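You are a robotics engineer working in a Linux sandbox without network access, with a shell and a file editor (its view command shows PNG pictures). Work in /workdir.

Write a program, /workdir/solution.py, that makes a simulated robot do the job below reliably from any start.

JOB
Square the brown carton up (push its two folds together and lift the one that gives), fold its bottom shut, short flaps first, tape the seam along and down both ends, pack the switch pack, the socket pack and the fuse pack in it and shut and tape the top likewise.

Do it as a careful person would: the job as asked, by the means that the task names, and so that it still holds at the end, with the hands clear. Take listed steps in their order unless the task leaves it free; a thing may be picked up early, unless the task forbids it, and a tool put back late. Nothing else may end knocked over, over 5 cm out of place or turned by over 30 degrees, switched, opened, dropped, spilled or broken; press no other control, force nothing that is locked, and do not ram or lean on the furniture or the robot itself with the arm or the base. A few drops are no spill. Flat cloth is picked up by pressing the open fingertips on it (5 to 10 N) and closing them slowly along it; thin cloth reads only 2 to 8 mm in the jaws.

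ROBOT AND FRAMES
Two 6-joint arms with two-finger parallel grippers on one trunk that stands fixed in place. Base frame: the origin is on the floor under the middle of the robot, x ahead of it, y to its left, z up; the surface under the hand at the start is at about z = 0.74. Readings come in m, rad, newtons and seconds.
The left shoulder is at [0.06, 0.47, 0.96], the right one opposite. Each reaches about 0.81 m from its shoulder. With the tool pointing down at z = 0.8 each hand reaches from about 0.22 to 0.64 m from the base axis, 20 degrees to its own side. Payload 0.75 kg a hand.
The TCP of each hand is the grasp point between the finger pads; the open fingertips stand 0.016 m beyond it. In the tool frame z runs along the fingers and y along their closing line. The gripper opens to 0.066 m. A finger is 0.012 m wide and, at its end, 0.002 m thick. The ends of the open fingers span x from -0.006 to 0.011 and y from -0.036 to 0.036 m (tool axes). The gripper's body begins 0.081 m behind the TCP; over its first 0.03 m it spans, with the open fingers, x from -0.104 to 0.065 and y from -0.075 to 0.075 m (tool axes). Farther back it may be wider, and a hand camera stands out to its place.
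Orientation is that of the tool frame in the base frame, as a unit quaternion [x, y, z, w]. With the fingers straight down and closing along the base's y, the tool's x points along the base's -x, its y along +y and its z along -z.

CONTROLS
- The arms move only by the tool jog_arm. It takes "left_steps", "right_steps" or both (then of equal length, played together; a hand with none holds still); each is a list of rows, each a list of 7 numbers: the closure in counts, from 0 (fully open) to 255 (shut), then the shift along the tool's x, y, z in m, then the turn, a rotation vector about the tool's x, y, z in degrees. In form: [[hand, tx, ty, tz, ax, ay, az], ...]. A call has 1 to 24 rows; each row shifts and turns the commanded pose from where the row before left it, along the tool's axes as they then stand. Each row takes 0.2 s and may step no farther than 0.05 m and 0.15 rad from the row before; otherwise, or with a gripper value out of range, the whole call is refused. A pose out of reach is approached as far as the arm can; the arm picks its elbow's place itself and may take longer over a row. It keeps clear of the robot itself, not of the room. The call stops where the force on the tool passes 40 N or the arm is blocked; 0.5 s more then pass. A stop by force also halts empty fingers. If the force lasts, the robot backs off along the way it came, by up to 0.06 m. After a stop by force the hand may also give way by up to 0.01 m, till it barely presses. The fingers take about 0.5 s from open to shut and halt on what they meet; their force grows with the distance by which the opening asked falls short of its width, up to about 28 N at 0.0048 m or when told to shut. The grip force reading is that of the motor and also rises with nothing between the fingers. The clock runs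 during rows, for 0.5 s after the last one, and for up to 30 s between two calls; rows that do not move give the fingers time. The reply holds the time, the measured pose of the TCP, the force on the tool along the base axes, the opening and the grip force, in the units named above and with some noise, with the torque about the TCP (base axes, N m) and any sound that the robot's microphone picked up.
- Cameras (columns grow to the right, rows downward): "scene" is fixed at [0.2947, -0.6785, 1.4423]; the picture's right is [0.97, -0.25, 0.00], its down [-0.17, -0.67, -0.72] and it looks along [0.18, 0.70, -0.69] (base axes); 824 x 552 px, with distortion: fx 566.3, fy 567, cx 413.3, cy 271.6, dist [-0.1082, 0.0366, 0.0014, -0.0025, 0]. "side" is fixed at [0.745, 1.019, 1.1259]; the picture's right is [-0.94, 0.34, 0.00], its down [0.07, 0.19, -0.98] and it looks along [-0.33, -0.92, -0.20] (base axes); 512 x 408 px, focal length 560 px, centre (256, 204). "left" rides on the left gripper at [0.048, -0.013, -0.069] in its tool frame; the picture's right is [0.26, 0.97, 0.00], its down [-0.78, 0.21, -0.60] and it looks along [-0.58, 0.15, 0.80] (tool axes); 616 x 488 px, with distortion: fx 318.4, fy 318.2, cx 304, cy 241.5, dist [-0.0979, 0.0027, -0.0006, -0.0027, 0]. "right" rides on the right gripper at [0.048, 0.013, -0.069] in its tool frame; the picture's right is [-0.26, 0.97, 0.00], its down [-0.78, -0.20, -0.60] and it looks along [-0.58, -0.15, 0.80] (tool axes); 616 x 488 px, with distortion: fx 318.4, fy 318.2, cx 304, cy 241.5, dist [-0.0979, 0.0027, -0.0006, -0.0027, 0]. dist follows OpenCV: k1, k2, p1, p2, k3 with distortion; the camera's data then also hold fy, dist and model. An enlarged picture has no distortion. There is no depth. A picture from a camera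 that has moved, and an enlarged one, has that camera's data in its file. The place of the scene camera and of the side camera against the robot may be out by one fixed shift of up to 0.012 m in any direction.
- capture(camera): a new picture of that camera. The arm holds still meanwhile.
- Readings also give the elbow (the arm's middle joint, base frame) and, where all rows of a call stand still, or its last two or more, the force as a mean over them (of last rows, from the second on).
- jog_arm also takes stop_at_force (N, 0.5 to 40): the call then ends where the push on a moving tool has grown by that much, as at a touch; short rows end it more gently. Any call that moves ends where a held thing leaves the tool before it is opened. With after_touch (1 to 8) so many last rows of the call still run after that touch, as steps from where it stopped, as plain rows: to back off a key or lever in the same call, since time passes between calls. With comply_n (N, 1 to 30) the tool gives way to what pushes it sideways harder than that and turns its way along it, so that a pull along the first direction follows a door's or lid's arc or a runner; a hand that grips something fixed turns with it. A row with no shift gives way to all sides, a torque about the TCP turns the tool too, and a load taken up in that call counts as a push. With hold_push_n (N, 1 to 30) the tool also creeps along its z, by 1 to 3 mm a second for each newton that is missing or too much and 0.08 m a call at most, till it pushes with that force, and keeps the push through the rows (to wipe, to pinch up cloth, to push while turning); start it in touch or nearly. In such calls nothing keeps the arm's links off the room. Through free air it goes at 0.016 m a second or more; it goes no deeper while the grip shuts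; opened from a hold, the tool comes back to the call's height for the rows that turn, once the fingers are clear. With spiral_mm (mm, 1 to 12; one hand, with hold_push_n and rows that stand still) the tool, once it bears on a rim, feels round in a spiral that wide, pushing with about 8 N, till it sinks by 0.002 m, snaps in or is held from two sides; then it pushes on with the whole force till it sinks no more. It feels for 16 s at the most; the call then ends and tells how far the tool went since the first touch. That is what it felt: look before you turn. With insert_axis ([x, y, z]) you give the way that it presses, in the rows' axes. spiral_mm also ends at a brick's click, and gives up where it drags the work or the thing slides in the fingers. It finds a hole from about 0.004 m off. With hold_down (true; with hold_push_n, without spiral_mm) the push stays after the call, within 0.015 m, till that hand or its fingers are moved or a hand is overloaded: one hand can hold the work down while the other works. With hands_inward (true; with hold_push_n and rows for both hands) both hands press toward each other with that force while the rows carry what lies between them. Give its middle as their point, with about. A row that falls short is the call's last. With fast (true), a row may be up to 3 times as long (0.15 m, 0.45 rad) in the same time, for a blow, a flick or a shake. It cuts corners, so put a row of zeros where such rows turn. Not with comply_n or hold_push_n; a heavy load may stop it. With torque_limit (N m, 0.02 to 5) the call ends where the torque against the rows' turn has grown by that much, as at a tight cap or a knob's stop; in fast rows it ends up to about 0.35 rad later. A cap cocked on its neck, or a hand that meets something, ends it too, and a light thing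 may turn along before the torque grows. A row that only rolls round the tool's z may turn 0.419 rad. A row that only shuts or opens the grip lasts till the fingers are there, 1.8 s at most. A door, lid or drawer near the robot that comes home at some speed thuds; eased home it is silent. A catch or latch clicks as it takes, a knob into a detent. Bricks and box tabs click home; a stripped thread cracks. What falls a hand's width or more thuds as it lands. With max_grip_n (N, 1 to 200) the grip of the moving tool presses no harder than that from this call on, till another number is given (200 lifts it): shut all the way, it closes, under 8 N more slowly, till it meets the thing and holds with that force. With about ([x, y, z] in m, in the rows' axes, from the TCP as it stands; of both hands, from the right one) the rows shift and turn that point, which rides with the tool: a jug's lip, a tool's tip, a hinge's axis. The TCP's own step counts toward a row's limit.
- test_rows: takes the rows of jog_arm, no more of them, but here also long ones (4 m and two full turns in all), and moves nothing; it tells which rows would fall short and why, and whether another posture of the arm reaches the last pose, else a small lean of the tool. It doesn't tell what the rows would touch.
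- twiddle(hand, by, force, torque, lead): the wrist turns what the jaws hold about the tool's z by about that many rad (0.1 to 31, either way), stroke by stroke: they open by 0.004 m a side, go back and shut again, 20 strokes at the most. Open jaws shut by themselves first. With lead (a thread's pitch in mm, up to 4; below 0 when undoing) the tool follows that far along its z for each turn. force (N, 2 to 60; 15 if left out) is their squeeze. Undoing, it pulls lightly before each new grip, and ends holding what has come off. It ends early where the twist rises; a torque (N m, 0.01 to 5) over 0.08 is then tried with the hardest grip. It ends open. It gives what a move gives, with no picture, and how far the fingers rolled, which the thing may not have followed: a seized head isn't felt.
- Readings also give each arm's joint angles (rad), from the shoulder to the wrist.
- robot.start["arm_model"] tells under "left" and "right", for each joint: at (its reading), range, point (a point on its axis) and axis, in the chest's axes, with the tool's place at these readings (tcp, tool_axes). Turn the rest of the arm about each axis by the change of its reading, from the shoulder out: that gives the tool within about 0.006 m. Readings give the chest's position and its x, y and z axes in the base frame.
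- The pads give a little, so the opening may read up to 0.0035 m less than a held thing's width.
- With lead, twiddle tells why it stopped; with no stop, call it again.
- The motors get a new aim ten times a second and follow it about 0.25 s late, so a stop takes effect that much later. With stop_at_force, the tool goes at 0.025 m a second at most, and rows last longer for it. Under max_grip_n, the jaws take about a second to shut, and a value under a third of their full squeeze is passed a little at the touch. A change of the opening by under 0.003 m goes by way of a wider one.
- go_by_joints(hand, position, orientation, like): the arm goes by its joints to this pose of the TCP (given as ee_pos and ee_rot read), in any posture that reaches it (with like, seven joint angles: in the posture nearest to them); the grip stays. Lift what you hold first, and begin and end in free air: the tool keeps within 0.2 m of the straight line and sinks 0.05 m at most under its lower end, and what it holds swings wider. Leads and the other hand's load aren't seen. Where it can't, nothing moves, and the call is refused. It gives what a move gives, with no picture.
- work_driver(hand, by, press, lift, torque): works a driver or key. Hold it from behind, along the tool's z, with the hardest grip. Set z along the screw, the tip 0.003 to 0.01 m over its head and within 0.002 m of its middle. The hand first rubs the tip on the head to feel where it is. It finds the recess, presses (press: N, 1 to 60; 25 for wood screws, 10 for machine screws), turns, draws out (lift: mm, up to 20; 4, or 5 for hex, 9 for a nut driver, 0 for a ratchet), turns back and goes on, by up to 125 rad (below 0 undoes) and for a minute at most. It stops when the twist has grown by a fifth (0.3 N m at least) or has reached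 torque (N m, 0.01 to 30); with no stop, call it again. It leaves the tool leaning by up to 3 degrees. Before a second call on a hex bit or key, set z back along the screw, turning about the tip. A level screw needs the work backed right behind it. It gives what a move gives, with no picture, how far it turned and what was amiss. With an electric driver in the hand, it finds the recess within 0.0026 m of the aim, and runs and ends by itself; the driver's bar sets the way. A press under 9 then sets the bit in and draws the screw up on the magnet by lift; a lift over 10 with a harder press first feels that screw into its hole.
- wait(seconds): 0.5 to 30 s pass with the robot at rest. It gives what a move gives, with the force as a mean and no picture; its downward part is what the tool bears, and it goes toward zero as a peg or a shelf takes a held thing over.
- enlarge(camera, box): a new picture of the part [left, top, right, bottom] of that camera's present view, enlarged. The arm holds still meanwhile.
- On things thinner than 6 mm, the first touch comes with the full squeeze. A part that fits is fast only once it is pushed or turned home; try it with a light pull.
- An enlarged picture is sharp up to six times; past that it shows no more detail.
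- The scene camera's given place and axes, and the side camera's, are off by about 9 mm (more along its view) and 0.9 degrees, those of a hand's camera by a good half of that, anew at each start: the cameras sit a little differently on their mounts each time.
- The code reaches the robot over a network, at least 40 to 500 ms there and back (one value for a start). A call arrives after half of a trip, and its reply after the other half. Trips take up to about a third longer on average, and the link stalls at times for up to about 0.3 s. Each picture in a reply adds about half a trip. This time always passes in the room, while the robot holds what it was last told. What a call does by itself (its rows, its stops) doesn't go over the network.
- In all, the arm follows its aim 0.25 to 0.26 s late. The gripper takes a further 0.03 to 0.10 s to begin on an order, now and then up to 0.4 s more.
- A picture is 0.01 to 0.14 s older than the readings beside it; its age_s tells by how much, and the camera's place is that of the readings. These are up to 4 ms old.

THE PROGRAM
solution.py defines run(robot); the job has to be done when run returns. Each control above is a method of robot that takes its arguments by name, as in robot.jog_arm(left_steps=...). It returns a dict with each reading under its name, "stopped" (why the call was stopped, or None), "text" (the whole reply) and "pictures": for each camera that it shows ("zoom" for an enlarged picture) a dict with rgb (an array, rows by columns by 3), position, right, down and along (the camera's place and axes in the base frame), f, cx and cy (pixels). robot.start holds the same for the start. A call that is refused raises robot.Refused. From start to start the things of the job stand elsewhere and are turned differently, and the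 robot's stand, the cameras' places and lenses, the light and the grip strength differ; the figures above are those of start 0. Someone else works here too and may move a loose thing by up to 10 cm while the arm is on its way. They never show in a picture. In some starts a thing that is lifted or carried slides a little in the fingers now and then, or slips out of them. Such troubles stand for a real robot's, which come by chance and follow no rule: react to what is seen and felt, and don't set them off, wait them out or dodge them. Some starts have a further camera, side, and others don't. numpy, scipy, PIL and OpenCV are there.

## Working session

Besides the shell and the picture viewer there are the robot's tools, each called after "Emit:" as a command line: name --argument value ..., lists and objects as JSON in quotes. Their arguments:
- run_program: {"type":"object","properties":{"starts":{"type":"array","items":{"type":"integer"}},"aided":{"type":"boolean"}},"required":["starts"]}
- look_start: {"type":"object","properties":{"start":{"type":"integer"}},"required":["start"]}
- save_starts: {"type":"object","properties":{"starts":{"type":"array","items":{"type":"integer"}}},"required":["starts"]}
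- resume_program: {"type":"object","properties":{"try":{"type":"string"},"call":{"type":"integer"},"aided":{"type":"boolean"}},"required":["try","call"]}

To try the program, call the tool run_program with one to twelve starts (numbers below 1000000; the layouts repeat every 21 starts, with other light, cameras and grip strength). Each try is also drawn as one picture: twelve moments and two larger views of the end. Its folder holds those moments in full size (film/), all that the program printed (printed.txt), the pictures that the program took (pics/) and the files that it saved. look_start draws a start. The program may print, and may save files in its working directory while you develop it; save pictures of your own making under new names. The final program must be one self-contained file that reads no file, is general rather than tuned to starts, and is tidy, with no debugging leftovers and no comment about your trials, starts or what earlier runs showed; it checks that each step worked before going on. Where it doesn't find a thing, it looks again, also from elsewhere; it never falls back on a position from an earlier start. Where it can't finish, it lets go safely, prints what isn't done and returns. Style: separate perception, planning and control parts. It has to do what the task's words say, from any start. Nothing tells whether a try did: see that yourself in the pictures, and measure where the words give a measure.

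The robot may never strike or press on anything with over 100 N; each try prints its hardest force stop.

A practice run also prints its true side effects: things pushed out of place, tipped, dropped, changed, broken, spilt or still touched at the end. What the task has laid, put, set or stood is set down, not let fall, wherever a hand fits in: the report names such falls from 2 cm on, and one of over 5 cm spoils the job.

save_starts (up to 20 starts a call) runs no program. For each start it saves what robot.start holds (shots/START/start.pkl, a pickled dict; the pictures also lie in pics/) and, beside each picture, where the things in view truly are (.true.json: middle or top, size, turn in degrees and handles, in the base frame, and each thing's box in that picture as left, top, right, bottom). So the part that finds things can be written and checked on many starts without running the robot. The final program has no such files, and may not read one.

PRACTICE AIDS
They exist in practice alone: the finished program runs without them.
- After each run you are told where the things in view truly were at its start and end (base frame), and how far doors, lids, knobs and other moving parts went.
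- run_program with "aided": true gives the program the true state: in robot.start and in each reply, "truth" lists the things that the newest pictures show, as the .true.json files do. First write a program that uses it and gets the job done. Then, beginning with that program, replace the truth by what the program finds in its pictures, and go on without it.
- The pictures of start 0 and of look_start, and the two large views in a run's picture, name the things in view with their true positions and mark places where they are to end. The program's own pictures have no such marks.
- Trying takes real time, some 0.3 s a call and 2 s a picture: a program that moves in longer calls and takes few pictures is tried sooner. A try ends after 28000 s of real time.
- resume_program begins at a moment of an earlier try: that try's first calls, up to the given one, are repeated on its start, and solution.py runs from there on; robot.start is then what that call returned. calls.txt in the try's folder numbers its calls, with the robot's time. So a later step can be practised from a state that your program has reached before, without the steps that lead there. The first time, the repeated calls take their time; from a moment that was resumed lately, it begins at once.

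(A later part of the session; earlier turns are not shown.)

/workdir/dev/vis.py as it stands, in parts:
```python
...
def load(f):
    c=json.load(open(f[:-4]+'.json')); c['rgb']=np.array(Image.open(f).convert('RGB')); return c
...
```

Emit:
resume_program --try "067_start16" --call 409 --aided true

```text
start 16: the program ran to its end; ended at 1362 s after 134 calls; force stops 0; side effects: none; picture: runs/068_start16/film.png
truly, at the start (base frame, m): brown carton middle [0.307, -0.133, 0.742], turned -85.0 degrees; switch pack middle [0.241, 0.068, 0.757], turned 128.0 degrees; brown carton inside top [0.262, -0.137, 0.818], turned -85.0 degrees; socket pack middle [0.392, 0.076, 0.759], turned -18.0 degrees; fuse pack middle [0.602, -0.17, 0.757], turned 92.0 degrees; brown carton back top flap middle [0.408, -0.275, 0.751], turned to 0.0 degrees (shut 90.0, open 0.0); brown carton right top flap middle [0.408, -0.31, 0.744], turned to -0.0 degrees (shut 90.0, open 0.0); brown carton left top flap middle [0.388, -0.091, 0.748], turned to 0.0 degrees (shut 90.0, open 0.0); brown carton left wall middle [0.303, -0.098, 0.748], turned to 2.0 degrees (shut 90.0, open 0.0); brown carton back wall middle [0.32, -0.283, 0.751], turned to 178.0 degrees (shut 90.0, open 0.0); brown carton right wall middle [0.323, -0.318, 0.744], turned to 2.0 degrees (shut 90.0, open 0.0); red tape gun middle [0.443, -0.465, 0.769], turned 16.0 degrees; brown carton front top flap middle [0.395, -0.125, 0.742], turned to 0.0 degrees (shut 90.0, open 0.0); brown carton left bottom flap middle [0.219, -0.106, 0.748], turned to 0.0 degrees (shut 90.0, open 0.0); brown carton back bottom flap middle [0.231, -0.291, 0.751], turned to 0.0 degrees (shut 90.0, open 0.0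); brown carton right bottom flap middle [0.238, -0.325, 0.744], turned to -0.0 degrees (shut 90.0, open 0.0)
truly, at the end (base frame, m): brown carton middle [0.422, -0.033, 0.792], turned -47.0 degrees; switch pack middle [0.4, -0.123, 0.764], turned 133.0 degrees; socket pack middle [0.396, -0.119, 0.8], turned -46.0 degrees; fuse pack middle [0.328, -0.045, 0.764], turned -46.0 degrees; brown carton right top flap middle [0.417, -0.142, 0.839], turned to 89.9 degrees (shut 90.0, open 0.0); brown carton back top flap middle [0.341, -0.116, 0.843], turned to 90.0 degrees (shut 90.0, open 0.0); brown carton right wall middle [0.444, -0.169, 0.792], turned to 87.8 degrees (shut 90.0, open 0.0); brown carton front top flap middle [0.394, -0.059, 0.843], turned to 90.2 degrees (shut 90.0, open 0.0)
truly, parts that move: brown carton back top flap turns from 90 (shut) to 0 (open) degrees: 0 at the start, -33.5 to 90.3 on the way, 90 at the end; brown carton right top flap turns from 90 (shut) to 0 (open) degrees: -0 at the start, -103.4 to 104.3 on the way, 89.9 at the end; brown carton left top flap turns from 90 (shut) to 0 (open) degrees: 0 at the start, -103.1 to 97.1 on the way, 89.9 at the end; brown carton left wall turns from 90 (shut) to 0 (open) degrees: 2 at the start, 2 to 87.8 on the way, 87.8 at the end; brown carton back wall turns from 90 (shut) to 0 (open) degrees: 178 at the start, 92.2 to 178 on the way, 92.2 at the end; brown carton right wall turns from 90 (shut) to 0 (open) degrees: 2 at the start, 2 to 87.8 on the way, 87.8 at the end; brown carton front top flap turns from 90 (shut) to 0 (open) degrees: 0 at the start, -30.7 to 90.3 on the way, 90.2 at the end; brown carton left bottom flap turns from 90 (shut) to 0 (open) degrees: 0 at the start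, 0 to 89.9 on the way, 89.7 at the end
== 10 fold the top shut @410 1s (368 -87 792) y-47 h90 u-0 c92 (-60 -60 -17 -15)
== 11 tape the top @478 80s (368 -89 792) y-47 h90 u-0 c92 (89 89 52 53)
  strip [4, 1, 0, 2, 7, 0, 3, 0] (19 -8 0)
end @541 (368 -87 792) y-47 h90 u0 c92 (90 90 90 90)
```

```bash
cd /workdir; awk '$1>=428 || /roller|rips/' runs/068_start16/log.txt | grep -v "capt\|look:" | cut -c1-200 | sed 's/ h90 u-*0//; s/jog_ //' | head -150
```

```text
== 10 fold the top shut @410 1s (368 -87 792) y-47 c92 (-60 -60 -17 -15)
431 see carton n2 q[0.74] 1s err (-1 0) 0.2 c0 (2 2 -1 2) 
432 t1104 begin:1994<tuck L13(308 -56 950) F(0 -0 3) w0 | (369 -86 792) y-47 c92 (55 61 -17 -15)
433 t1107 begin:1994<tuck R14(472 -75 957) F(-12 -9 -2) w66 | (369 -86 792) y-47 c92 (55 61 -17 -15)
434 t1109 tuck:2241<fold_top L5(306 -56 900) F(1 -1 4) w0 R5(472 -75 896) F(1 0 2) w66 | (369 -86 792) y-47 c92 (55 61 -17 -15)
435 t1113 tuck:2242<fold_top L15(307 -58 842) F(1 -2 6) w0 R15(451 -95 836) F(-0 1 8) w66 | (369 -86 792) y-47 c92 (93 103 -17 -12)
436 t1114 tuck:2245<fold_top R3(443 -95 843) F(6 7 7) w66 | (369 -86 792) y-47 c92 (93 104 -17 7)
437 t1116 tuck:2245<fold_top R4(437 -99 856) F(5 5 9) w66 | (369 -87 792) y-47 c92 (94 104 -17 27)
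438 t1117 tuck:2245<fold_top R2(435 -102 853) F(3 5 8) w54 | (369 -87 792) y-47 c92 (94 102 -17 35)
439 t1118 tuck:2245<fold_top R2(435 -102 852) F(5 6 11) w42 | (368 -87 792) y-47 c92 (94 99 -17 42)
440 t1127 wait tuck:2246<fold_top L0(306 -57 839) F(-0 0 5) w0 R0(434 -103 852) F(2 5 11) w42 | (368 -87 792) y-47 c92 (96 100 -17 44)
441 t1131 tuck:2248<fold_top L15(305 -57 959) F(-0 -1 -6) w0 R15(460 -167 943) F(0 1 -5) w66 | (369 -88 792) y-48 c92 (88 77 -17 22)
445 see carton n2 q[0.72] 1s err (0 1) 0.3 c1 (-1 -2 -2 1) 
446 t1143 begin:1994<push_in_turn L24(404 -51 970) F(-9 10 -2) w0 | (369 -88 792) y-48 c92 (88 77 -17 22)
447 t1145 begin:1994<push_in_turn R6(385 -153 951) F(-8 -4 -1) w0 | (369 -88 792) y-48 c92 (88 77 -17 22)
448 t1149 push_in_turn:2187<swing R17(386 -155 840) F(-1 -2 20) w0 | (369 -88 792) y-48 c92 (88 96 -17 22)
449 t1150 push_in_turn:2188<swing R4(386 -154 840) F(-9 -6 27) w0 | (369 -88 792) y-48 c92 (88 96 -17 22)
450 t1152 push_flaps:2172<push_in_turn L6(419 -36 902) F(1 -2 4) w0 | (369 -88 792) y-48 c92 (88 96 -17 22)
451 t1154 push_flaps:2173<push_in_turn L2(406 -50 900) F(-3 5 1) w0 | (369 -88 792) y-48 c92 (88 96 -17 22)
452 t1155 push_flaps:2173<push_in_turn L1(405 -52 895) F(2 -1 6) w0 | (369 -88 792) y-48 c92 (88 96 -17 27)
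453 t1156 push_flaps:2173<push_in_turn L2(405 -54 889) F(2 1 6) w0 | (369 -88 792) y-48 c92 (88 96 -17 31)
454 t1157 push_flaps:2173<push_in_turn L2(403 -57 883) F(5 1 5) w0 | (368 -89 792) y-47 c92 (88 96 -17 38)
455 t1158 push_flaps:2173<push_in_turn L2(398 -62 877) F(3 3 6) w0 | (368 -89 792) y-47 c92 (89 96 -17 49)
456 t1159 push_flaps:2173<push_in_turn L1(395 -65 871) F(4 4 8) w0 | (368 -89 792) y-47 c92 (89 96 -17 59)
457 t1160 push_flaps:2173<push_in_turn L1(391 -68 862) F(5 1 8) w0 | (368 -89 792) y-47 c92 (89 96 -17 71)
458 t1161 push_flaps:2173<push_in_turn L1(390 -69 856) F(4 -0 8) w0 | (368 -89 792) y-47 c92 (89 96 -17 79)
459 t1162 push_flaps:2173<push_in_turn L1(389 -70 848) F(5 -2 9) w0 | (368 -89 792) y-47 c92 (90 96 -17 89)
460 t1165 push_in_turn:2190<swing R13(385 -155 959) F(0 -0 -6) w0 | (368 -89 792) y-47 c92 (90 90 -17 90)
461 t1167 shift:857<push_in_turn L4(389 -70 847) F(-2 5 14) w0 | (368 -89 792) y-47 c92 (90 90 -17 90)
462 t1170 push_in_turn:2194<swing R12(265 -193 948) F(0 0 3) w0 | (368 -89 792) y-47 c92 (90 90 -17 90)
463 t1172 push_flaps:2172<push_in_turn R6(283 -172 884) F(-1 0 4) w0 | (368 -89 792) y-47 c92 (90 90 -17 90)
464 t1174 push_flaps:2173<push_in_turn R2(295 -159 895) F(-3 -5 1) w0 | (368 -89 792) y-47 c92 (90 90 -14 90)
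465 t1175 push_flaps:2173<push_in_turn R2(304 -152 898) F(-5 -9 -3) w0 | (368 -89 792) y-47 c92 (90 90 -5 90)
466 t1176 push_flaps:2173<push_in_turn R2(315 -141 900) F(-6 -8 -2) w0 | (368 -89 792) y-47 c92 (90 90 10 90)
467 t1177 push_flaps:2173<push_in_turn R2(323 -130 898) F(-8 -12 2) w0 | (368 -89 792) y-47 c92 (90 90 23 90)
468 t1178 push_flaps:2173<push_in_turn R2(333 -121 891) F(-7 -10 4) w0 | (368 -89 792) y-47 c92 (90 90 38 90)
469 t1179 push_flaps:2173<push_in_turn R2(339 -115 882) F(-1 -1 9) w0 | (368 -89 792) y-47 c92 (90 90 51 90)
470 t1180 push_flaps:2173<push_in_turn R2(345 -110 872) F(0 2 8) w0 | (368 -89 792) y-47 c92 (90 90 64 90)
471 t1182 push_flaps:2173<push_in_turn R2(345 -109 858) F(3 3 8) w0 | (368 -89 792) y-47 c92 (90 90 78 90)
472 t1183 push_flaps:2173<push_in_turn R2(345 -109 848) F(0 0 12) w0 | (368 -89 792) y-47 c92 (90 90 90 90)
473 t1188 wait swing:2206<fold_top L0(389 -70 847) F(-0 4 15) w0 R0(345 -109 848) F(1 0 11) w0 | (368 -89 792) y-47 c92 (90 90 90 90)
474 t1192 swing:2207<fold_top L11(405 -49 976) F(2 -3 -5) w0 R11(325 -130 978) F(0 -0 -4) w0 | (368 -89 792) y-47 c92 (89 89 52 53)
478 see carton n2 q[0.89] 1s err (1 -1) -0.0 c-0 (-2 -2 2 1) 
== 11 tape the top @478 80s (368 -89 792) y-47 c92 (89 89 52 53)
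480 see lying n1 q[0.6] 1s err (0 1) -0.1 
481 t1206 begin_alone:2001<take_gun R18(408 -488 860) F(1 1 2) w66 | (368 -89 792) y-47 c92 (89 89 52 53)
482 t1208 take_gun:2364<tape R4(409 -489 791) F(-3 1 4) w66 | (368 -89 792) y-47 c92 (89 89 52 53)
483 t1209 take_gun:2365<tape R4(409 -490 761) F(-2 -1 6) w66 | (368 -89 792) y-47 c92 (89 89 52 53)
484 t1211 take_up:2285<take_gun R1(410 -490 761) F(-4 -1 6) w22 | (368 -89 792) y-47 c92 (89 89 52 53)
485 t1213 take_gun:2375<tape R10(409 -488 882) F(1 -3 -7) w22 | (368 -89 792) y-47 c92 (89 89 52 53)
486 t1219 begin_alone:2001<lay_tape R24(467 -389 1060) F(-8 0 -8) w22 | (368 -89 792) y-47 c92 (89 89 52 53)
487 t1224 begin_alone:2001<lay_tape R20(490 -220 1053) F(-0 0 -0) w22 | (368 -89 792) y-47 c92 (89 89 52 53)
491 see held n2 q[0.81] 0s (-8 -3 -7)(0 1 -0)
491 see carton n2 q[0.9] 0s err (-1 0) -0.1 c-0 (-2 -2 2 1) 
492 t1235 hold_carton:2386<lay_tape L7(314 -34 919) F(3 -9 -2) w66 | (368 -89 792) y-47 c92 (89 89 52 53)
493 t1238 hold_carton:2387<lay_tape L7(315 -38 855) F(1 -1 10) w66 | (368 -89 792) y-47 c92 (90 89 80 82)
494 t1239 hold_carton:2388<lay_tape L4(315 -36 848) F(-2 2 19) w66 | (368 -89 792) y-47 c92 (90 90 90 90)
495 t1241 run_strip:2422<lay_tape R5(481 -210 988) F(1 1 0) w22 | (368 -89 792) y-47 c92 (90 90 90 90)
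     roller (0.147, -0.045, 85) (147 2 -45) corr (0 0 0) aside -1
496 t1242 run_strip:2422<lay_tape R1(479 -209 986) F(7 6 -4) w22 | (368 -89 792) y-47 c92 (90 90 90 90)
     roller (0.147, -0.045, 85) (145 1 -47) corr (0 0 0) aside -2
     rips 0
497 t1245 run_strip:2423<lay_tape R11(460 -190 988) F(9 5 -4) w22 | (368 -89 792) y-47 c92 (90 90 90 90) heard: rip
     roller (0.106, -0.045, 85) (126 1 -45) corr (-0 -3 0) aside -3
498 t1246 run_strip:2423<lay_tape R4(454 -184 988) F(12 2 -6) w22 | (367 -89 792) y-47 c92 (90 90 90 90) heard: rip
     roller (0.094, -0.045, 85) (126 0 -46) corr (-1 -10 0) aside -3
499 t1248 run_strip:2423<lay_tape R5(449 -180 1005) F(7 -3 -10) w22 | (367 -89 792) y-47 c92 (90 90 90 90) heard: rip
     roller (0.094, -0.027, 85) (126 -2 -29) corr (-2 -15 0) aside -2
500 t1250 run_strip:2423<lay_tape R5(449 -176 1023) F(7 -4 -10) w22 | (367 -89 792) y-47 c92 (90 90 90 90) heard: rip
     roller (0.094, -0.009, 85) (126 0 -11) corr (-2 -17 0) aside -2
     rips 4
501 t1252 run_strip:2426<lay_tape R3(441 -166 1041) F(2 -0 -6) w23 | (367 -89 792) y-47 c92 (90 90 90 90) heard: rip
     roller (0.098, 0.002, 85) (108 5 7) corr (-2 -17 0) aside -5
502 t1253 run_strip:2426<lay_tape R3(436 -167 1042) F(1 3 -9) w22 | (367 -89 792) y-47 c92 (90 90 90 90)
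     roller (0.103, 0.009, 85) (102 -2 9) corr (-2 -17 0) aside -3
     rips 1
503 t1254 run_strip:2427<lay_tape R4(432 -158 1044) F(2 -1 6) w22 | (367 -89 792) y-47 c92 (90 90 90 90)
     roller (0.1, 0.001, 83) (100 5 10) corr (-2 -17 0) aside -6
504 t1257 run_strip:2427<lay_tape R9(408 -134 1044) F(-1 -6 -0) w22 | (367 -89 792) y-47 c92 (90 90 90 90)
     roller (0.085, 0.001, 77) (87 4 12) corr (-2 -17 0) aside -8
     rips 0
505 t1259 run_strip:2427<lay_tape R8(386 -112 1043) F(-1 -6 1) w22 | (367 -89 792) y-47 c92 (90 90 90 90)
     roller (0.07, 0, 72) (72 2 12) corr (-3 -17 0) aside -10
506 t1262 run_strip:2427<lay_tape R7(368 -94 1042) F(-1 -7 1) w22 | (367 -89 792) y-47 c92 (90 90 90 90) heard: snap, rip
     roller (0.05, 0, 70) (54 -0 12) corr (-4 -17 0) aside -10
507 t1264 run_strip:2427<lay_tape R6(355 -80 1041) F(0 -7 2) w22 | (367 -89 792) y-47 c92 (90 90 90 90) heard: rip
     roller (0.03, 0, 70) (35 -1 13) corr (-3 -17 0) aside -9
     rips 2
508 t1267 let_go_of_carton:2393<run_strip L14(278 5 952) F(3 -8 -3) w66 | (367 -89 792) y-47 c92 (90 90 90 90)
509 t1271 let_go_of_carton:2394<run_strip L17(491 439 1227) F(1 0 -5) w66 | (367 -89 792) y-47 c92 (90 90 90 90)
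510 t1274 run_strip:2432<lay_tape R12(326 -45 1038) F(0 -7 2) w22 | (367 -89 792) y-47 c92 (90 90 90 90) heard: rip, rip
     roller (0, 0, 65) (6 1 13) corr (-5 -16 0) aside -10
511 t1278 run_strip:2432<lay_tape R12(296 -12 1033) F(0 -8 2) w22 | (367 -89 792) y-47 c92 (90 90 90 90) heard: rip
     roller (-0.03, -0.001, 60) (-23 -0 12) corr (-6 -15 0) aside -10
512 t1281 run_strip:2432<lay_tape R14(260 28 1022) F(2 -10 2) w22 | (367 -89 792) y-47 c92 (90 90 90 90) heard: rip, rip
     roller (-0.06, -0.002, 52) (-54 -1 12) corr (-7 -14 0) aside -9
513 t1284 run_strip:2432<lay_tape R13(226 65 1009) F(2 -12 1) w22 | (367 -89 792) y-47 c92 (90 90 90 90) heard: rip, rip
     roller (-0.09, -0.002, 45) (-85 -2 13) corr (-8 -13 -0) aside -8
514 t1287 run_strip:2432<lay_tape R7(204 86 994) F(1 -15 -4) w22 | (367 -89 792) y-47 c92 (90 90 90 90)
     roller (-0.107, -0.002, 42) (-111 -7 12) corr (-1 -22 0) aside -4
     rips 7
515 t1292 hold_carton:2386<run_strip L18(428 -85 923) F(-9 12 -1) w0 | (367 -89 792) y-47 c92 (90 90 90 90)
516 t1293 go_b hold_carton:2386<run_strip L0(430 -86 923) F(-10 11 -2) w0 | (367 -89 792) y-47 c92 (90 90 90 90)
517 t1295 hold_carton:2387<run_strip L7(432 -86 848) F(0 1 6) w0 | (367 -89 792) y-47 c92 (90 90 90 90)
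518 t1297 hold_carton:2388<run_strip L4(432 -86 848) F(1 0 23) w0 | (368 -89 792) y-47 c92 (90 90 90 90)
519 t1299 run_strip:2434<lay_tape R6(199 99 980) F(2 -12 -4) w22 | (368 -89 792) y-47 c92 (90 90 90 90)
     roller (-0.118, 0, 40) (-119 -4 3) corr (-1 -22 0) aside -1
520 t1301 run_strip:2434<lay_tape R8(183 122 967) F(2 -11 -3) w22 | (368 -89 792) y-47 c92 (90 90 90 90)
     roller (-0.138, -0.008, 37) (-141 1 -4) corr (-1 -22 0) aside -2
     rips 0
521 t1304 run_strip:2437<lay_tape R9(198 104 953) F(-4 22 -6) w22 | (368 -89 792) y-47 c92 (90 90 90 90)
     roller (-0.112, -0.009, 36) (-126 -1 -12) corr (10 -14 0) aside -1
522 t1306 run_strip:2437<lay_tape R8(199 93 955) F(-7 21 -5) w22 | (368 -89 792) y-47 c92 (90 90 90 90) heard: rip
     roller (-0.103, -0.009, 36) (-126 -4 -14) corr (15 -10 0) aside 2
523 t1308 run_strip:2437<lay_tape R7(200 92 940) F(-5 4 -0) w22 | (368 -89 792) y-47 c92 (90 90 90 90) heard: rip
     roller (-0.103, -0.027, 35) (-126 -3 -27) corr (17 -9 0) aside 3
524 t1310 run_strip:2437<lay_tape R7(202 91 920) F(-4 0 -0) w22 | (368 -89 792) y-47 c92 (90 90 90 90) heard: snap, rip
     roller (-0.103, -0.047, 35) (-126 -2 -48) corr (19 -8 0) aside 4
     rips 3
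525 t1313 run_strip:2439<lay_tape R9(237 62 957) F(-4 15 -3) w22 | (368 -89 792) y-47 c92 (90 90 90 90)
     roller (-0.128, -0.05, 60) (-141 3 -48) corr (19 -8 0) aside 2
526 t1315 run_strip:2439<lay_tape R5(228 75 968) F(1 -13 -5) w22 | (368 -89 792) y-47 c92 (90 90 90 90)
     roller (-0.16, -0.04, 62) (-162 4 -38) corr (19 -8 0) aside -0
527 t1319 run_strip:2439<lay_tape R19(231 71 1077) F(-1 2 -9) w22 | (368 -90 792) y-47 c92 (90 90 90 90) heard: snap
     roller (-0.165, 0.07, 66) (-166 1 68) corr (19 -8 0) aside -1
     rips 0
  strip [4, 1, 0, 2, 7, 0, 3, 0] (19 -8 0)
528 t1323 let_go_of_carton:2393<lay_tape L14(424 -41 955) F(9 -10 -1) w0 | (368 -87 792) y-47 c92 (90 90 90 90)
529 t1326 let_go_of_carton:2394<lay_tape L13(448 282 1210) F(6 -2 5) w0 | (368 -87 792) y-47 c92 (90 90 90 90)
530 t1332 begin_alone:2001<lay_back R24(443 -151 1055) F(8 8 -1) w22 | (368 -87 792) y-47 c92 (90 90 90 90)
531 t1338 begin_alone:2001<lay_back R24(411 -480 922) F(-0 1 -1) w22 | (368 -87 792) y-47 c92 (90 90 90 90)
532 t1340 begin_alone:2001<lay_back R7(407 -488 879) F(-1 1 -2) w22 | (368 -87 792) y-47 c92 (90 90 90 90)
533 t1341 go_b begin_alone:2001<lay_back R0(410 -488 882) F(0 -2 -6) w22 | (368 -87 792) y-47 c92 (90 90 90 90)
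534 t1343 lay_back:2300<tape R7(410 -489 787) F(-4 2 1) w22 | (368 -87 792) y-47 c92 (90 90 90 90)
535 t1345 lay_back:2301<tape R5(415 -490 766) F(-2 0 5) w22 | (368 -87 792) y-47 c92 (90 90 90 90)
536 t1346 release:2294<lay_back R1(412 -492 762) F(-2 -1 4) w66 | (368 -87 792) y-47 c92 (90 90 90 90)
537 t1348 lay_back:2303<tape R7(411 -488 864) F(-0 -2 -5) w66 | (368 -87 792) y-47 c92 (90 90 90 90)
541 see carton n2 q[0.59] 1s err (2 2) -0.2 c-1 (-3 -3 -1 -1) 
end @541 (368 -87 792) y-47 c92 (90 90 90 90)
542 t1360 withdraw:2451 L9(464 330 1196) F(-0 0 -4) w66 | (368 -87 792) y-47 c92 (90 90 90 90)
543 t1362 withdraw:2451 R9(440 -287 1211) F(-5 -2 -4) w66 | (368 -87 792) y-47 c92 (90 90 90 90)
```

View /workdir/runs/068_start16/film.png

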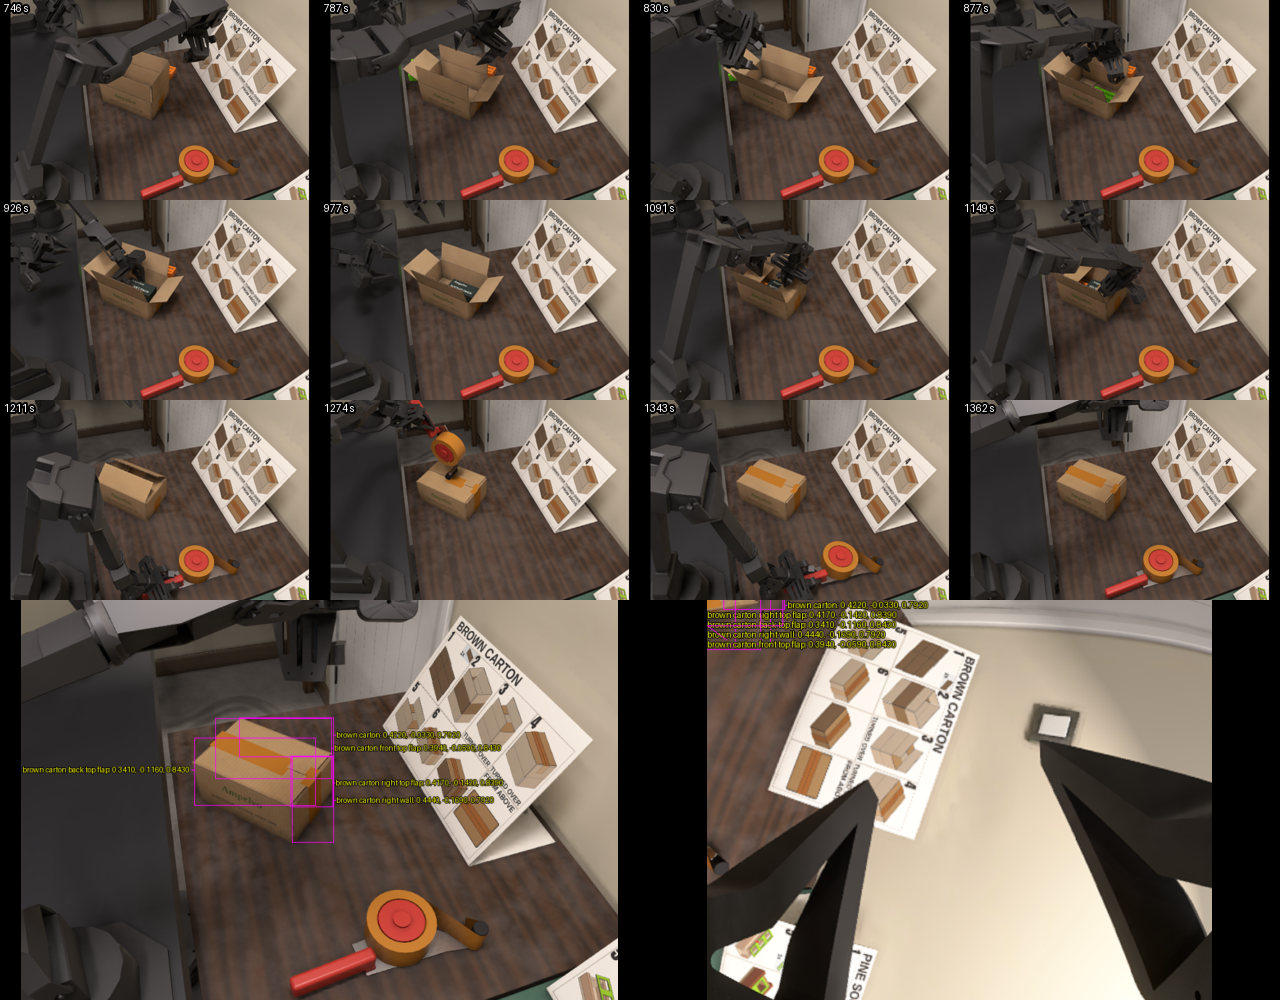

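```bash
cd /workdir && ls runs/068_start16/film runs/068_start16/pics | tail -30; python3 -c "
from PIL import Image; import glob
f=sorted(glob.glob('runs/068_start16/film/*'))[-1]; a=Image.open(f); print(f,a.size)
p=sorted(glob.glob('runs/068_start16/pics/*.png'))[-2:]
W=Image.new('RGB',(1232,1000)); s=a.size[0]/824
W.paste(a.crop([int(s*x) for x in (240,140,460,330)]).resize((594,513),Image.LANCZOS),(0,0))
for i,q in enumerate(p): W.paste(Image.open(q),(616*i,513))
W.save('v/a.png')"; grep -A75 "run_strip" runs/066_start16/log.txt | head -64 | cut -c1-200 | sed 's/ h90 u-*0//; s/jog_ //; s/run_strip:[0-9]*<lay_tape//; s/| .*c88//'
```

```text
08_1211s.png
09_1274s.png
10_1343s.png
11_1362s.png

runs/068_start16/pics:
466_left.json
466_left.png
488_left.json
488_left.png
489_right.json
489_right.png
502_left.json
502_left.png
503_right.json
503_right.png
536_left.json
536_left.png
537_right.json
537_right.png
539_right.json
539_right.png
549_left.json
549_left.png
551_left.json
551_left.png
602_left.json
602_left.png
603_right.json
603_right.png
runs/068_start16/film/11_1362s.png (640, 400)
226 t592  R5(521 -174 1053) F(3 0 -1) w21  (90 90 90 90)
     roller (0.147, -0.045, 85) (149 2 -47) corr (0 0 0) aside -1
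227 t594  R1(520 -174 1051) F(9 7 -3) w21  (90 90 90 90)
     roller (0.147, -0.045, 85) (148 1 -48) corr (0 0 0) aside -2
     rips 0
228 t596  R11(497 -163 1053) F(14 4 -3) w21  (90 90 90 90)
     roller (0.106, -0.045, 85) (126 -3 -47) corr (0 1 -0) aside -0
229 t598  R3(491 -158 1053) F(13 5 -2) w22  (90 90 90 90) heard: rip
     roller (0.094, -0.045, 85) (126 -3 -47) corr (-1 -4 0) aside 1
230 t600  R5(490 -156 1070) F(7 -2 -10) w22  (90 90 90 90) heard: rip
     roller (0.094, -0.027, 85) (126 -3 -31) corr (-1 -6 0) aside 4
231 t602  R5(490 -153 1090) F(-2 -9 -10) w22  (90 90 90 90) heard: rip
     roller (0.094, -0.009, 85) (126 -1 -11) corr (-1 -7 0) aside 4
     rips 3
232 t603  R3(488 -150 1105) F(-6 -8 -8) w22  (90 90 90 90)
     roller (0.098, 0.002, 85) (121 3 5) corr (-1 -7 0) aside 2
233 t604  R3(483 -145 1111) F(-9 -7 -9) w22  (90 90 90 90) heard: rip
     roller (0.103, 0.009, 85) (109 4 11) corr (-1 -7 0) aside -0
     rips 1
234 t606  R4(473 -138 1112) F(10 4 4) w22  (90 90 90 90)
     roller (0.1, 0.001, 83) (104 7 11) corr (-1 -7 0) aside -4
235 t608  R9(444 -122 1112) F(7 5 5) w22  (90 90 90 90) heard: rip
     roller (0.085, 0.001, 77) (89 4 12) corr (-1 -7 0) aside -7
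     rips 1
236 t611  R8(418 -104 1110) F(7 6 4) w22  (90 90 90 90) heard: rip
     roller (0.07, 0, 72) (74 1 12) corr (-1 -7 0) aside -7
237 t613  R7(398 -90 1108) F(0 -1 5) w22  (90 90 90 90) heard: rip
     roller (0.05, 0, 70) (57 1 13) corr (-1 -7 0) aside -8
238 t615  R6(381 -78 1109) F(-2 -6 -0) w22  (90 90 90 90) heard: rip
     roller (0.03, 0, 70) (37 0 13) corr (-2 -7 0) aside -8
     rips 3
239 t618 let_go_of_carton:2308<run_strip L14(283 -7 1025) F(1 -1 -6) w66  (90 90 90 90)
240 t624 let_go_of_carton:2309<run_strip L23(436 442 1475) F(5 -2 3) w66  (90 90 90 90)
241 t627  R12(345 -50 1105) F(-1 -6 -0) w22  (90 90 90 90) heard: rip
     roller (0, 0, 65) (6 1 12) corr (-2 -7 0) aside -8
242 t630  R12(309 -25 1100) F(0 -8 0) w22  (90 90 90 90) heard: rip, rip
     roller (-0.03, -0.001, 60) (-23 -0 13) corr (-2 -6 0) aside -8
243 t634  R14(268 7 1089) F(1 -9 -0) w22  (90 90 90 90) heard: rip
     roller (-0.06, -0.002, 52) (-51 -1 12) corr (-3 -6 0) aside -7
244 t637  R13(228 37 1077) F(0 -9 1) w22  (90 90 90 90) heard: rip, rip
     roller (-0.09, -0.002, 45) (-83 -2 12) corr (-4 -5 0) aside -6
245 t639  R7(210 53 1072) F(2 -11 -1) w22  (90 90 90 90) heard: rip
     roller (-0.107, -0.002, 42) (-99 -1 12) corr (-4 -5 0) aside -6
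     rips 7
246 t646 hold_carton:2301<run_strip L24(448 -63 997) F(-11 11 -3) w0  (90 90 90 90)
247 t648 hold_carton:2302<run_strip L7(448 -65 920) F(2 -2 6) w0  (90 90 90 90)
248 t650 hold_carton:2303<run_strip L4(448 -65 919) F(-7 9 18) w0  (90 90 90 90)
249 t651  R4(193 63 1060) F(3 -13 -6) w22  (90 90 90 90)
     roller (-0.118, 0, 40) (-117 -4 3) corr (-4 -5 0) aside -3
250 t654  R8(171 82 1045) F(3 -14 -4) w22  (90 90 90 90)
     roller (-0.138, -0.008, 37) (-139 -3 -7) corr (-4 -5 0) aside -1
     rips 0
251 t656  R9(187 71 1035) F(-4 16 -3) w22  (90 90 90 90)
     roller (-0.112, -0.009, 36) (-126 -2 -13) corr (3 0 0) aside -0
252 t658  R6(190 66 1035) F(-7 18 -3) w22  (90 90 90 90) heard: rip
     roller (-0.103, -0.009, 36) (-126 -2 -15) corr (6 3 0) aside 1
253 t660  R7(192 64 1021) F(-5 4 0) w22  (90 90 90 90)
     roller (-0.103, -0.027, 35) (-126 -0 -29) corr (9 5 0) aside 1
254 t662  R7(193 63 1001) F(-5 4 1) w22  (90 90 90 90) heard: rip
     roller (-0.103, -0.047, 35) (-126 -0 -48) corr (10 5 0) aside 1
     rips 2
255 t665  R9(237 36 1034) F(-2 13 -3) w22  (90 90 90 90) heard: snap
     roller (-0.128, -0.05, 60) (-137 2 -50) corr (10 5 0) aside 0
256 t667  R5(222 47 1047) F(0 -11 -6) w22  (90 90 90 90)
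```

View /workdir/v/a.png

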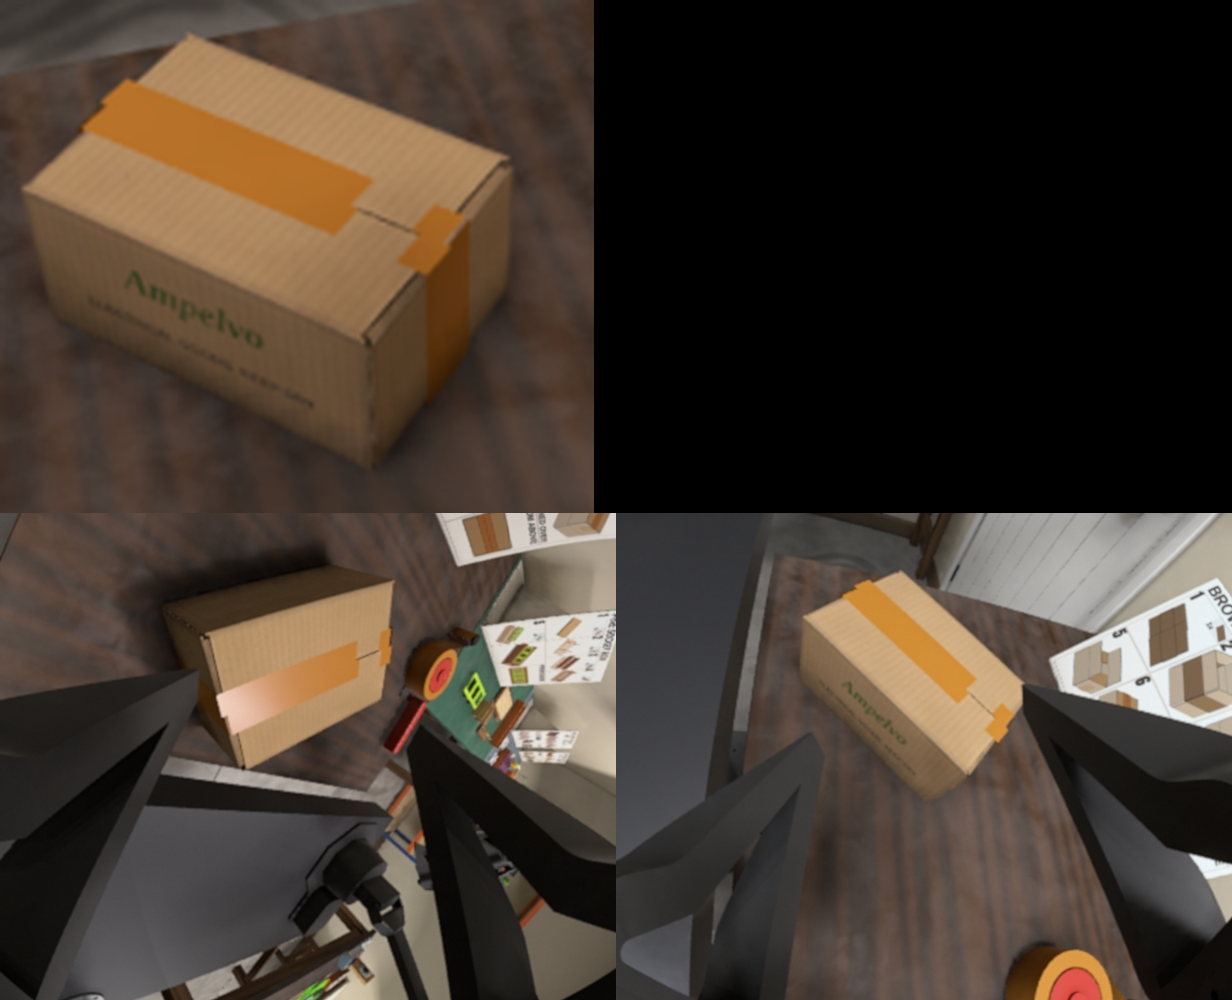

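```bash
cd /workdir && cat dev/roller.py | head -30; cat dev/x1.py | head -30; python3 - <<'E'
import pickle
for f in ('runs/068_start16/see480_lying.pkl','runs/068_start16/see491_held.pkl'):
    d=pickle.load(open(f,'rb')); print(d['truth']['red tape gun'], d['shift'])
E
grep "see held" runs/06[3-8]*/log.txt
```

```text
exec(open('/workdir/dev/off.py').read())
run=sys.argv[1]; J=pickle.load(open(f'/workdir/runs/{run}/joints.pkl','rb'))
L={int(l.split()[0]):l for l in open(f'/workdir/runs/{run}/log.txt') if ' jog_ ' in l}
for f in sorted(glob.glob(f'/workdir/runs/{run}/see*_held.pkl')):
    d=seen(f); n=int(f.split('see')[-1][:3])
    if d['args'][3]!='gun': continue
    c=seen(f.replace('held','carton'))['got']; arm=d['eyes'].control.arms['right']; g0=d['args'][1]; g=d['got'] or g0
    if len(sys.argv)>2:
        print(d['truth'].get('red tape gun'))
        pose=g.carried(*d['poses']['right']); sheet([draw(v,[b.placed(*pose) for b in GUN_PARTS]) for v in d['views']],2,616)
    for h,q,cmd,F,M,k in J:
        if h=='right' and n<k<n+60 and 'roll' in L.get(k,''):
            o=[]
            for own in (g0,g):
                p,A=own.carried(*arm.pose(q)); o.append(f3((p+A@ROLLER-c.at(0,0,SHUT))@c.axes))
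            B=c.axes.T@A
            print(k,*o,'pitch %.0f'%np.degrees(np.arctan2(-B[2,0],B[0,0])),'axle',f3(B[:,2],57),'F',f3(np.array(F)@c.axes,1),L[k].split('|')[-1].strip() if '|' in L[k] else L[k].split('w')[-1].strip())
def EXPERIMENT(job, spy):
    control, mover = job.control, job.mover; carton = job.scene.carton
    plans = job.both(lambda arm: squaring_plans(arm, carton), ("carton",), ("table",), (0, 0), -0.012)
    job.begin(plans)
    tools = {h: plans[h].stages[1][0][1] for h in HANDS}; J = []
    def rec():
        for h in HANDS: J.append((h, control.measured(h), job.arms[h].read_joints(*control.command[h], control.aim[h][4] < 0), control.force(h), np.array(control.reading[h + '_ft_torque'])))
    for gl, gr, P in [(0, 0, 20), (0, 4, 20), (0, 8, 20), (0, 12, 20), (0, 16, 20), (0, 20, 20), (4, 4, 20), (4, 8, 20), (4, 12, 20), (4, 16, 20), (8, 8, 20), (8, 12, 20), (0, 8, 12), (0, 12, 12), (4, 12, 12), (0, 12, 28), (0, 8, 28), (0, 16, 28)]:
        k = job.eyes.true(carton); u = k.axes[:, 0]; g = {'left': gl / 1000, 'right': gr / 1000}; d = {'left': u, 'right': -u}
        control.opening.update(g)
        def at(gap, up, lift=0):
            return {h: [(vec(k.x, k.y, TABLE) - d[h] * (.185 + gap + (g[h] / 2 + .003) * .866) + Z * (up + (g[h] / 2 + .003) * .5 + lift * (h == 'right')), tools[h])] for h in HANDS}
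        mover.follow(at(.012, .008), .01, hold=3)
        mover.follow(at(.008, 0), .004, hold=2, push={h: -6 * Z for h in HANDS}); rec(); z0 = [control.pose(h)[0][2] - at(0, 0)[h][0][0][2] for h in HANDS]
        mover.follow(at(0, 0), .002, push={h: -5 * Z + 4 * d[h] for h in HANDS}); rec()
        mover.follow(at(0, 0), hold=3, push={h: -5 * Z + P * d[h] for h in HANDS}); rec(); z1 = [control.pose(h)[0][2] - at(0, 0)[h][0][0][2] for h in HANDS]
        a0 = brief(spy)
        mover.follow(at(0, 0, .013), .003, hold=1, push={'left': -5 * Z + P * u, 'right': -P * u}); rec(); z2 = [control.pose(h)[0][2] - at(0, 0)[h][0][0][2] for h in HANDS]
        _, uu, _, a = true_pose(spy)
        log(gl, gr, P, 'z', f3(z0, 1e4), f3(z1, 1e4), f3(z2, 1e4), 'F', f3(control.force('left'), 1), f3(control.force('right'), 1), 'd', f3([(control.pose(h)[0] - at(0, 0)[h][0][0]) @ d[h] for h in HANDS]), 'angle %.1f tilt %.1f' % (a, math.degrees(math.asin(uu[2]))), show=True)
        mover.follow(at(0, 0, .002), .004, push={'left': 5 * u, 'right': -5 * u})
        mover.follow(at(.012, .004), .005)
        log('   rest %.1f' % true_pose(spy)[3], show=True)
    pickle.dump(J, open('j.pkl', 'wb'))
{'name': 'red tape gun', 'centre': [0.452, -0.465, 0.769], 'size': [0.307, 0.125, 0.058], 'yaw': 6.0, 'tilt': 0, 'foot_top_z': [0.74, 0.798], 'handles': [[0.361, -0.492, 0.769]], 'n': 480} [-0.00388136 -0.00359557 -0.84640871]
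{'name': 'red tape gun', 'centre': [0.504, -0.234, 1.013], 'size': [0.307, 0.125, 0.058], 'yaw': -34.0, 'tilt': 91, 'foot_top_z': [0.855, 1.171], 'handles': [[0.487, -0.218, 1.105]], 'n': 491} [-0.00388136 -0.00359557 -0.84640871]
runs/064_start16/log.txt:218 see held n2 q[0.59] 0s (-2 6 0)(-3 2 -1)
runs/065_start16/log.txt:221 see held n2 q[0.43] 0s none
runs/065_start16/log.txt:265 see held n2 q[0.54] 0s (4 14 -4)(3 6 -4)
runs/065_start16/log.txt:329 see held n2 q[0.62] 0s (4 5 -5)(0 1 -1)
runs/065_start16/log.txt:371 see held n2 q[0.55] 0s (6 13 -4)(4 6 -6)
runs/065_start16/log.txt:435 see held n2 q[0.63] 0s (5 2 -2)(1 -1 -1)
runs/065_start16/log.txt:477 see held n2 q[0.55] 0s (9 11 -1)(4 3 -3)
runs/065_start16/log.txt:542 see held n2 q[0.66] 0s (-4 3 -5)(-3 0 3)
runs/065_start16/log.txt:566 see held n2 q[0.67] 0s (-3 3 -5)(-4 0 2)
runs/066_start16/log.txt:221 see held n2 q[0.72] 0s (-3 2 -3)(1 2 0)
runs/066_start16/log.txt:330 see held n1 q[0.92] 0s (-3 2 -2)(0 -0 0) err(1 -1 1) err(-1 -0 -3)
runs/066_start16/log.txt:349 see held n1 q[0.71] 0s (-7 -3 -2)(-1 -1 1) err(1 0 1) err(0 6 -5)
runs/066_start16/log.txt:368 see held n1 q[0.9] 0s (-6 -1 -1)(-0 4 0) err(2 0 0) err(-1 4 -4)
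runs/067_start16/log.txt:334 see held n2 q[0.72] 0s (-2 1 -2)(0 -3 -1) err(2 0 2) err(0 1 -1)
runs/067_start16/log.txt:359 see held n2 q[0.33] 0s none err(2 -1 2) err(2 -1 2)
runs/067_start16/log.txt:398 see held n2 q[0.74] 0s (-2 -0 -2)(1 -2 -1) err(0 2 0) err(1 0 -1)
runs/068_start16/log.txt:491 see held n2 q[0.81] 0s (-8 -3 -7)(0 1 -0)
```

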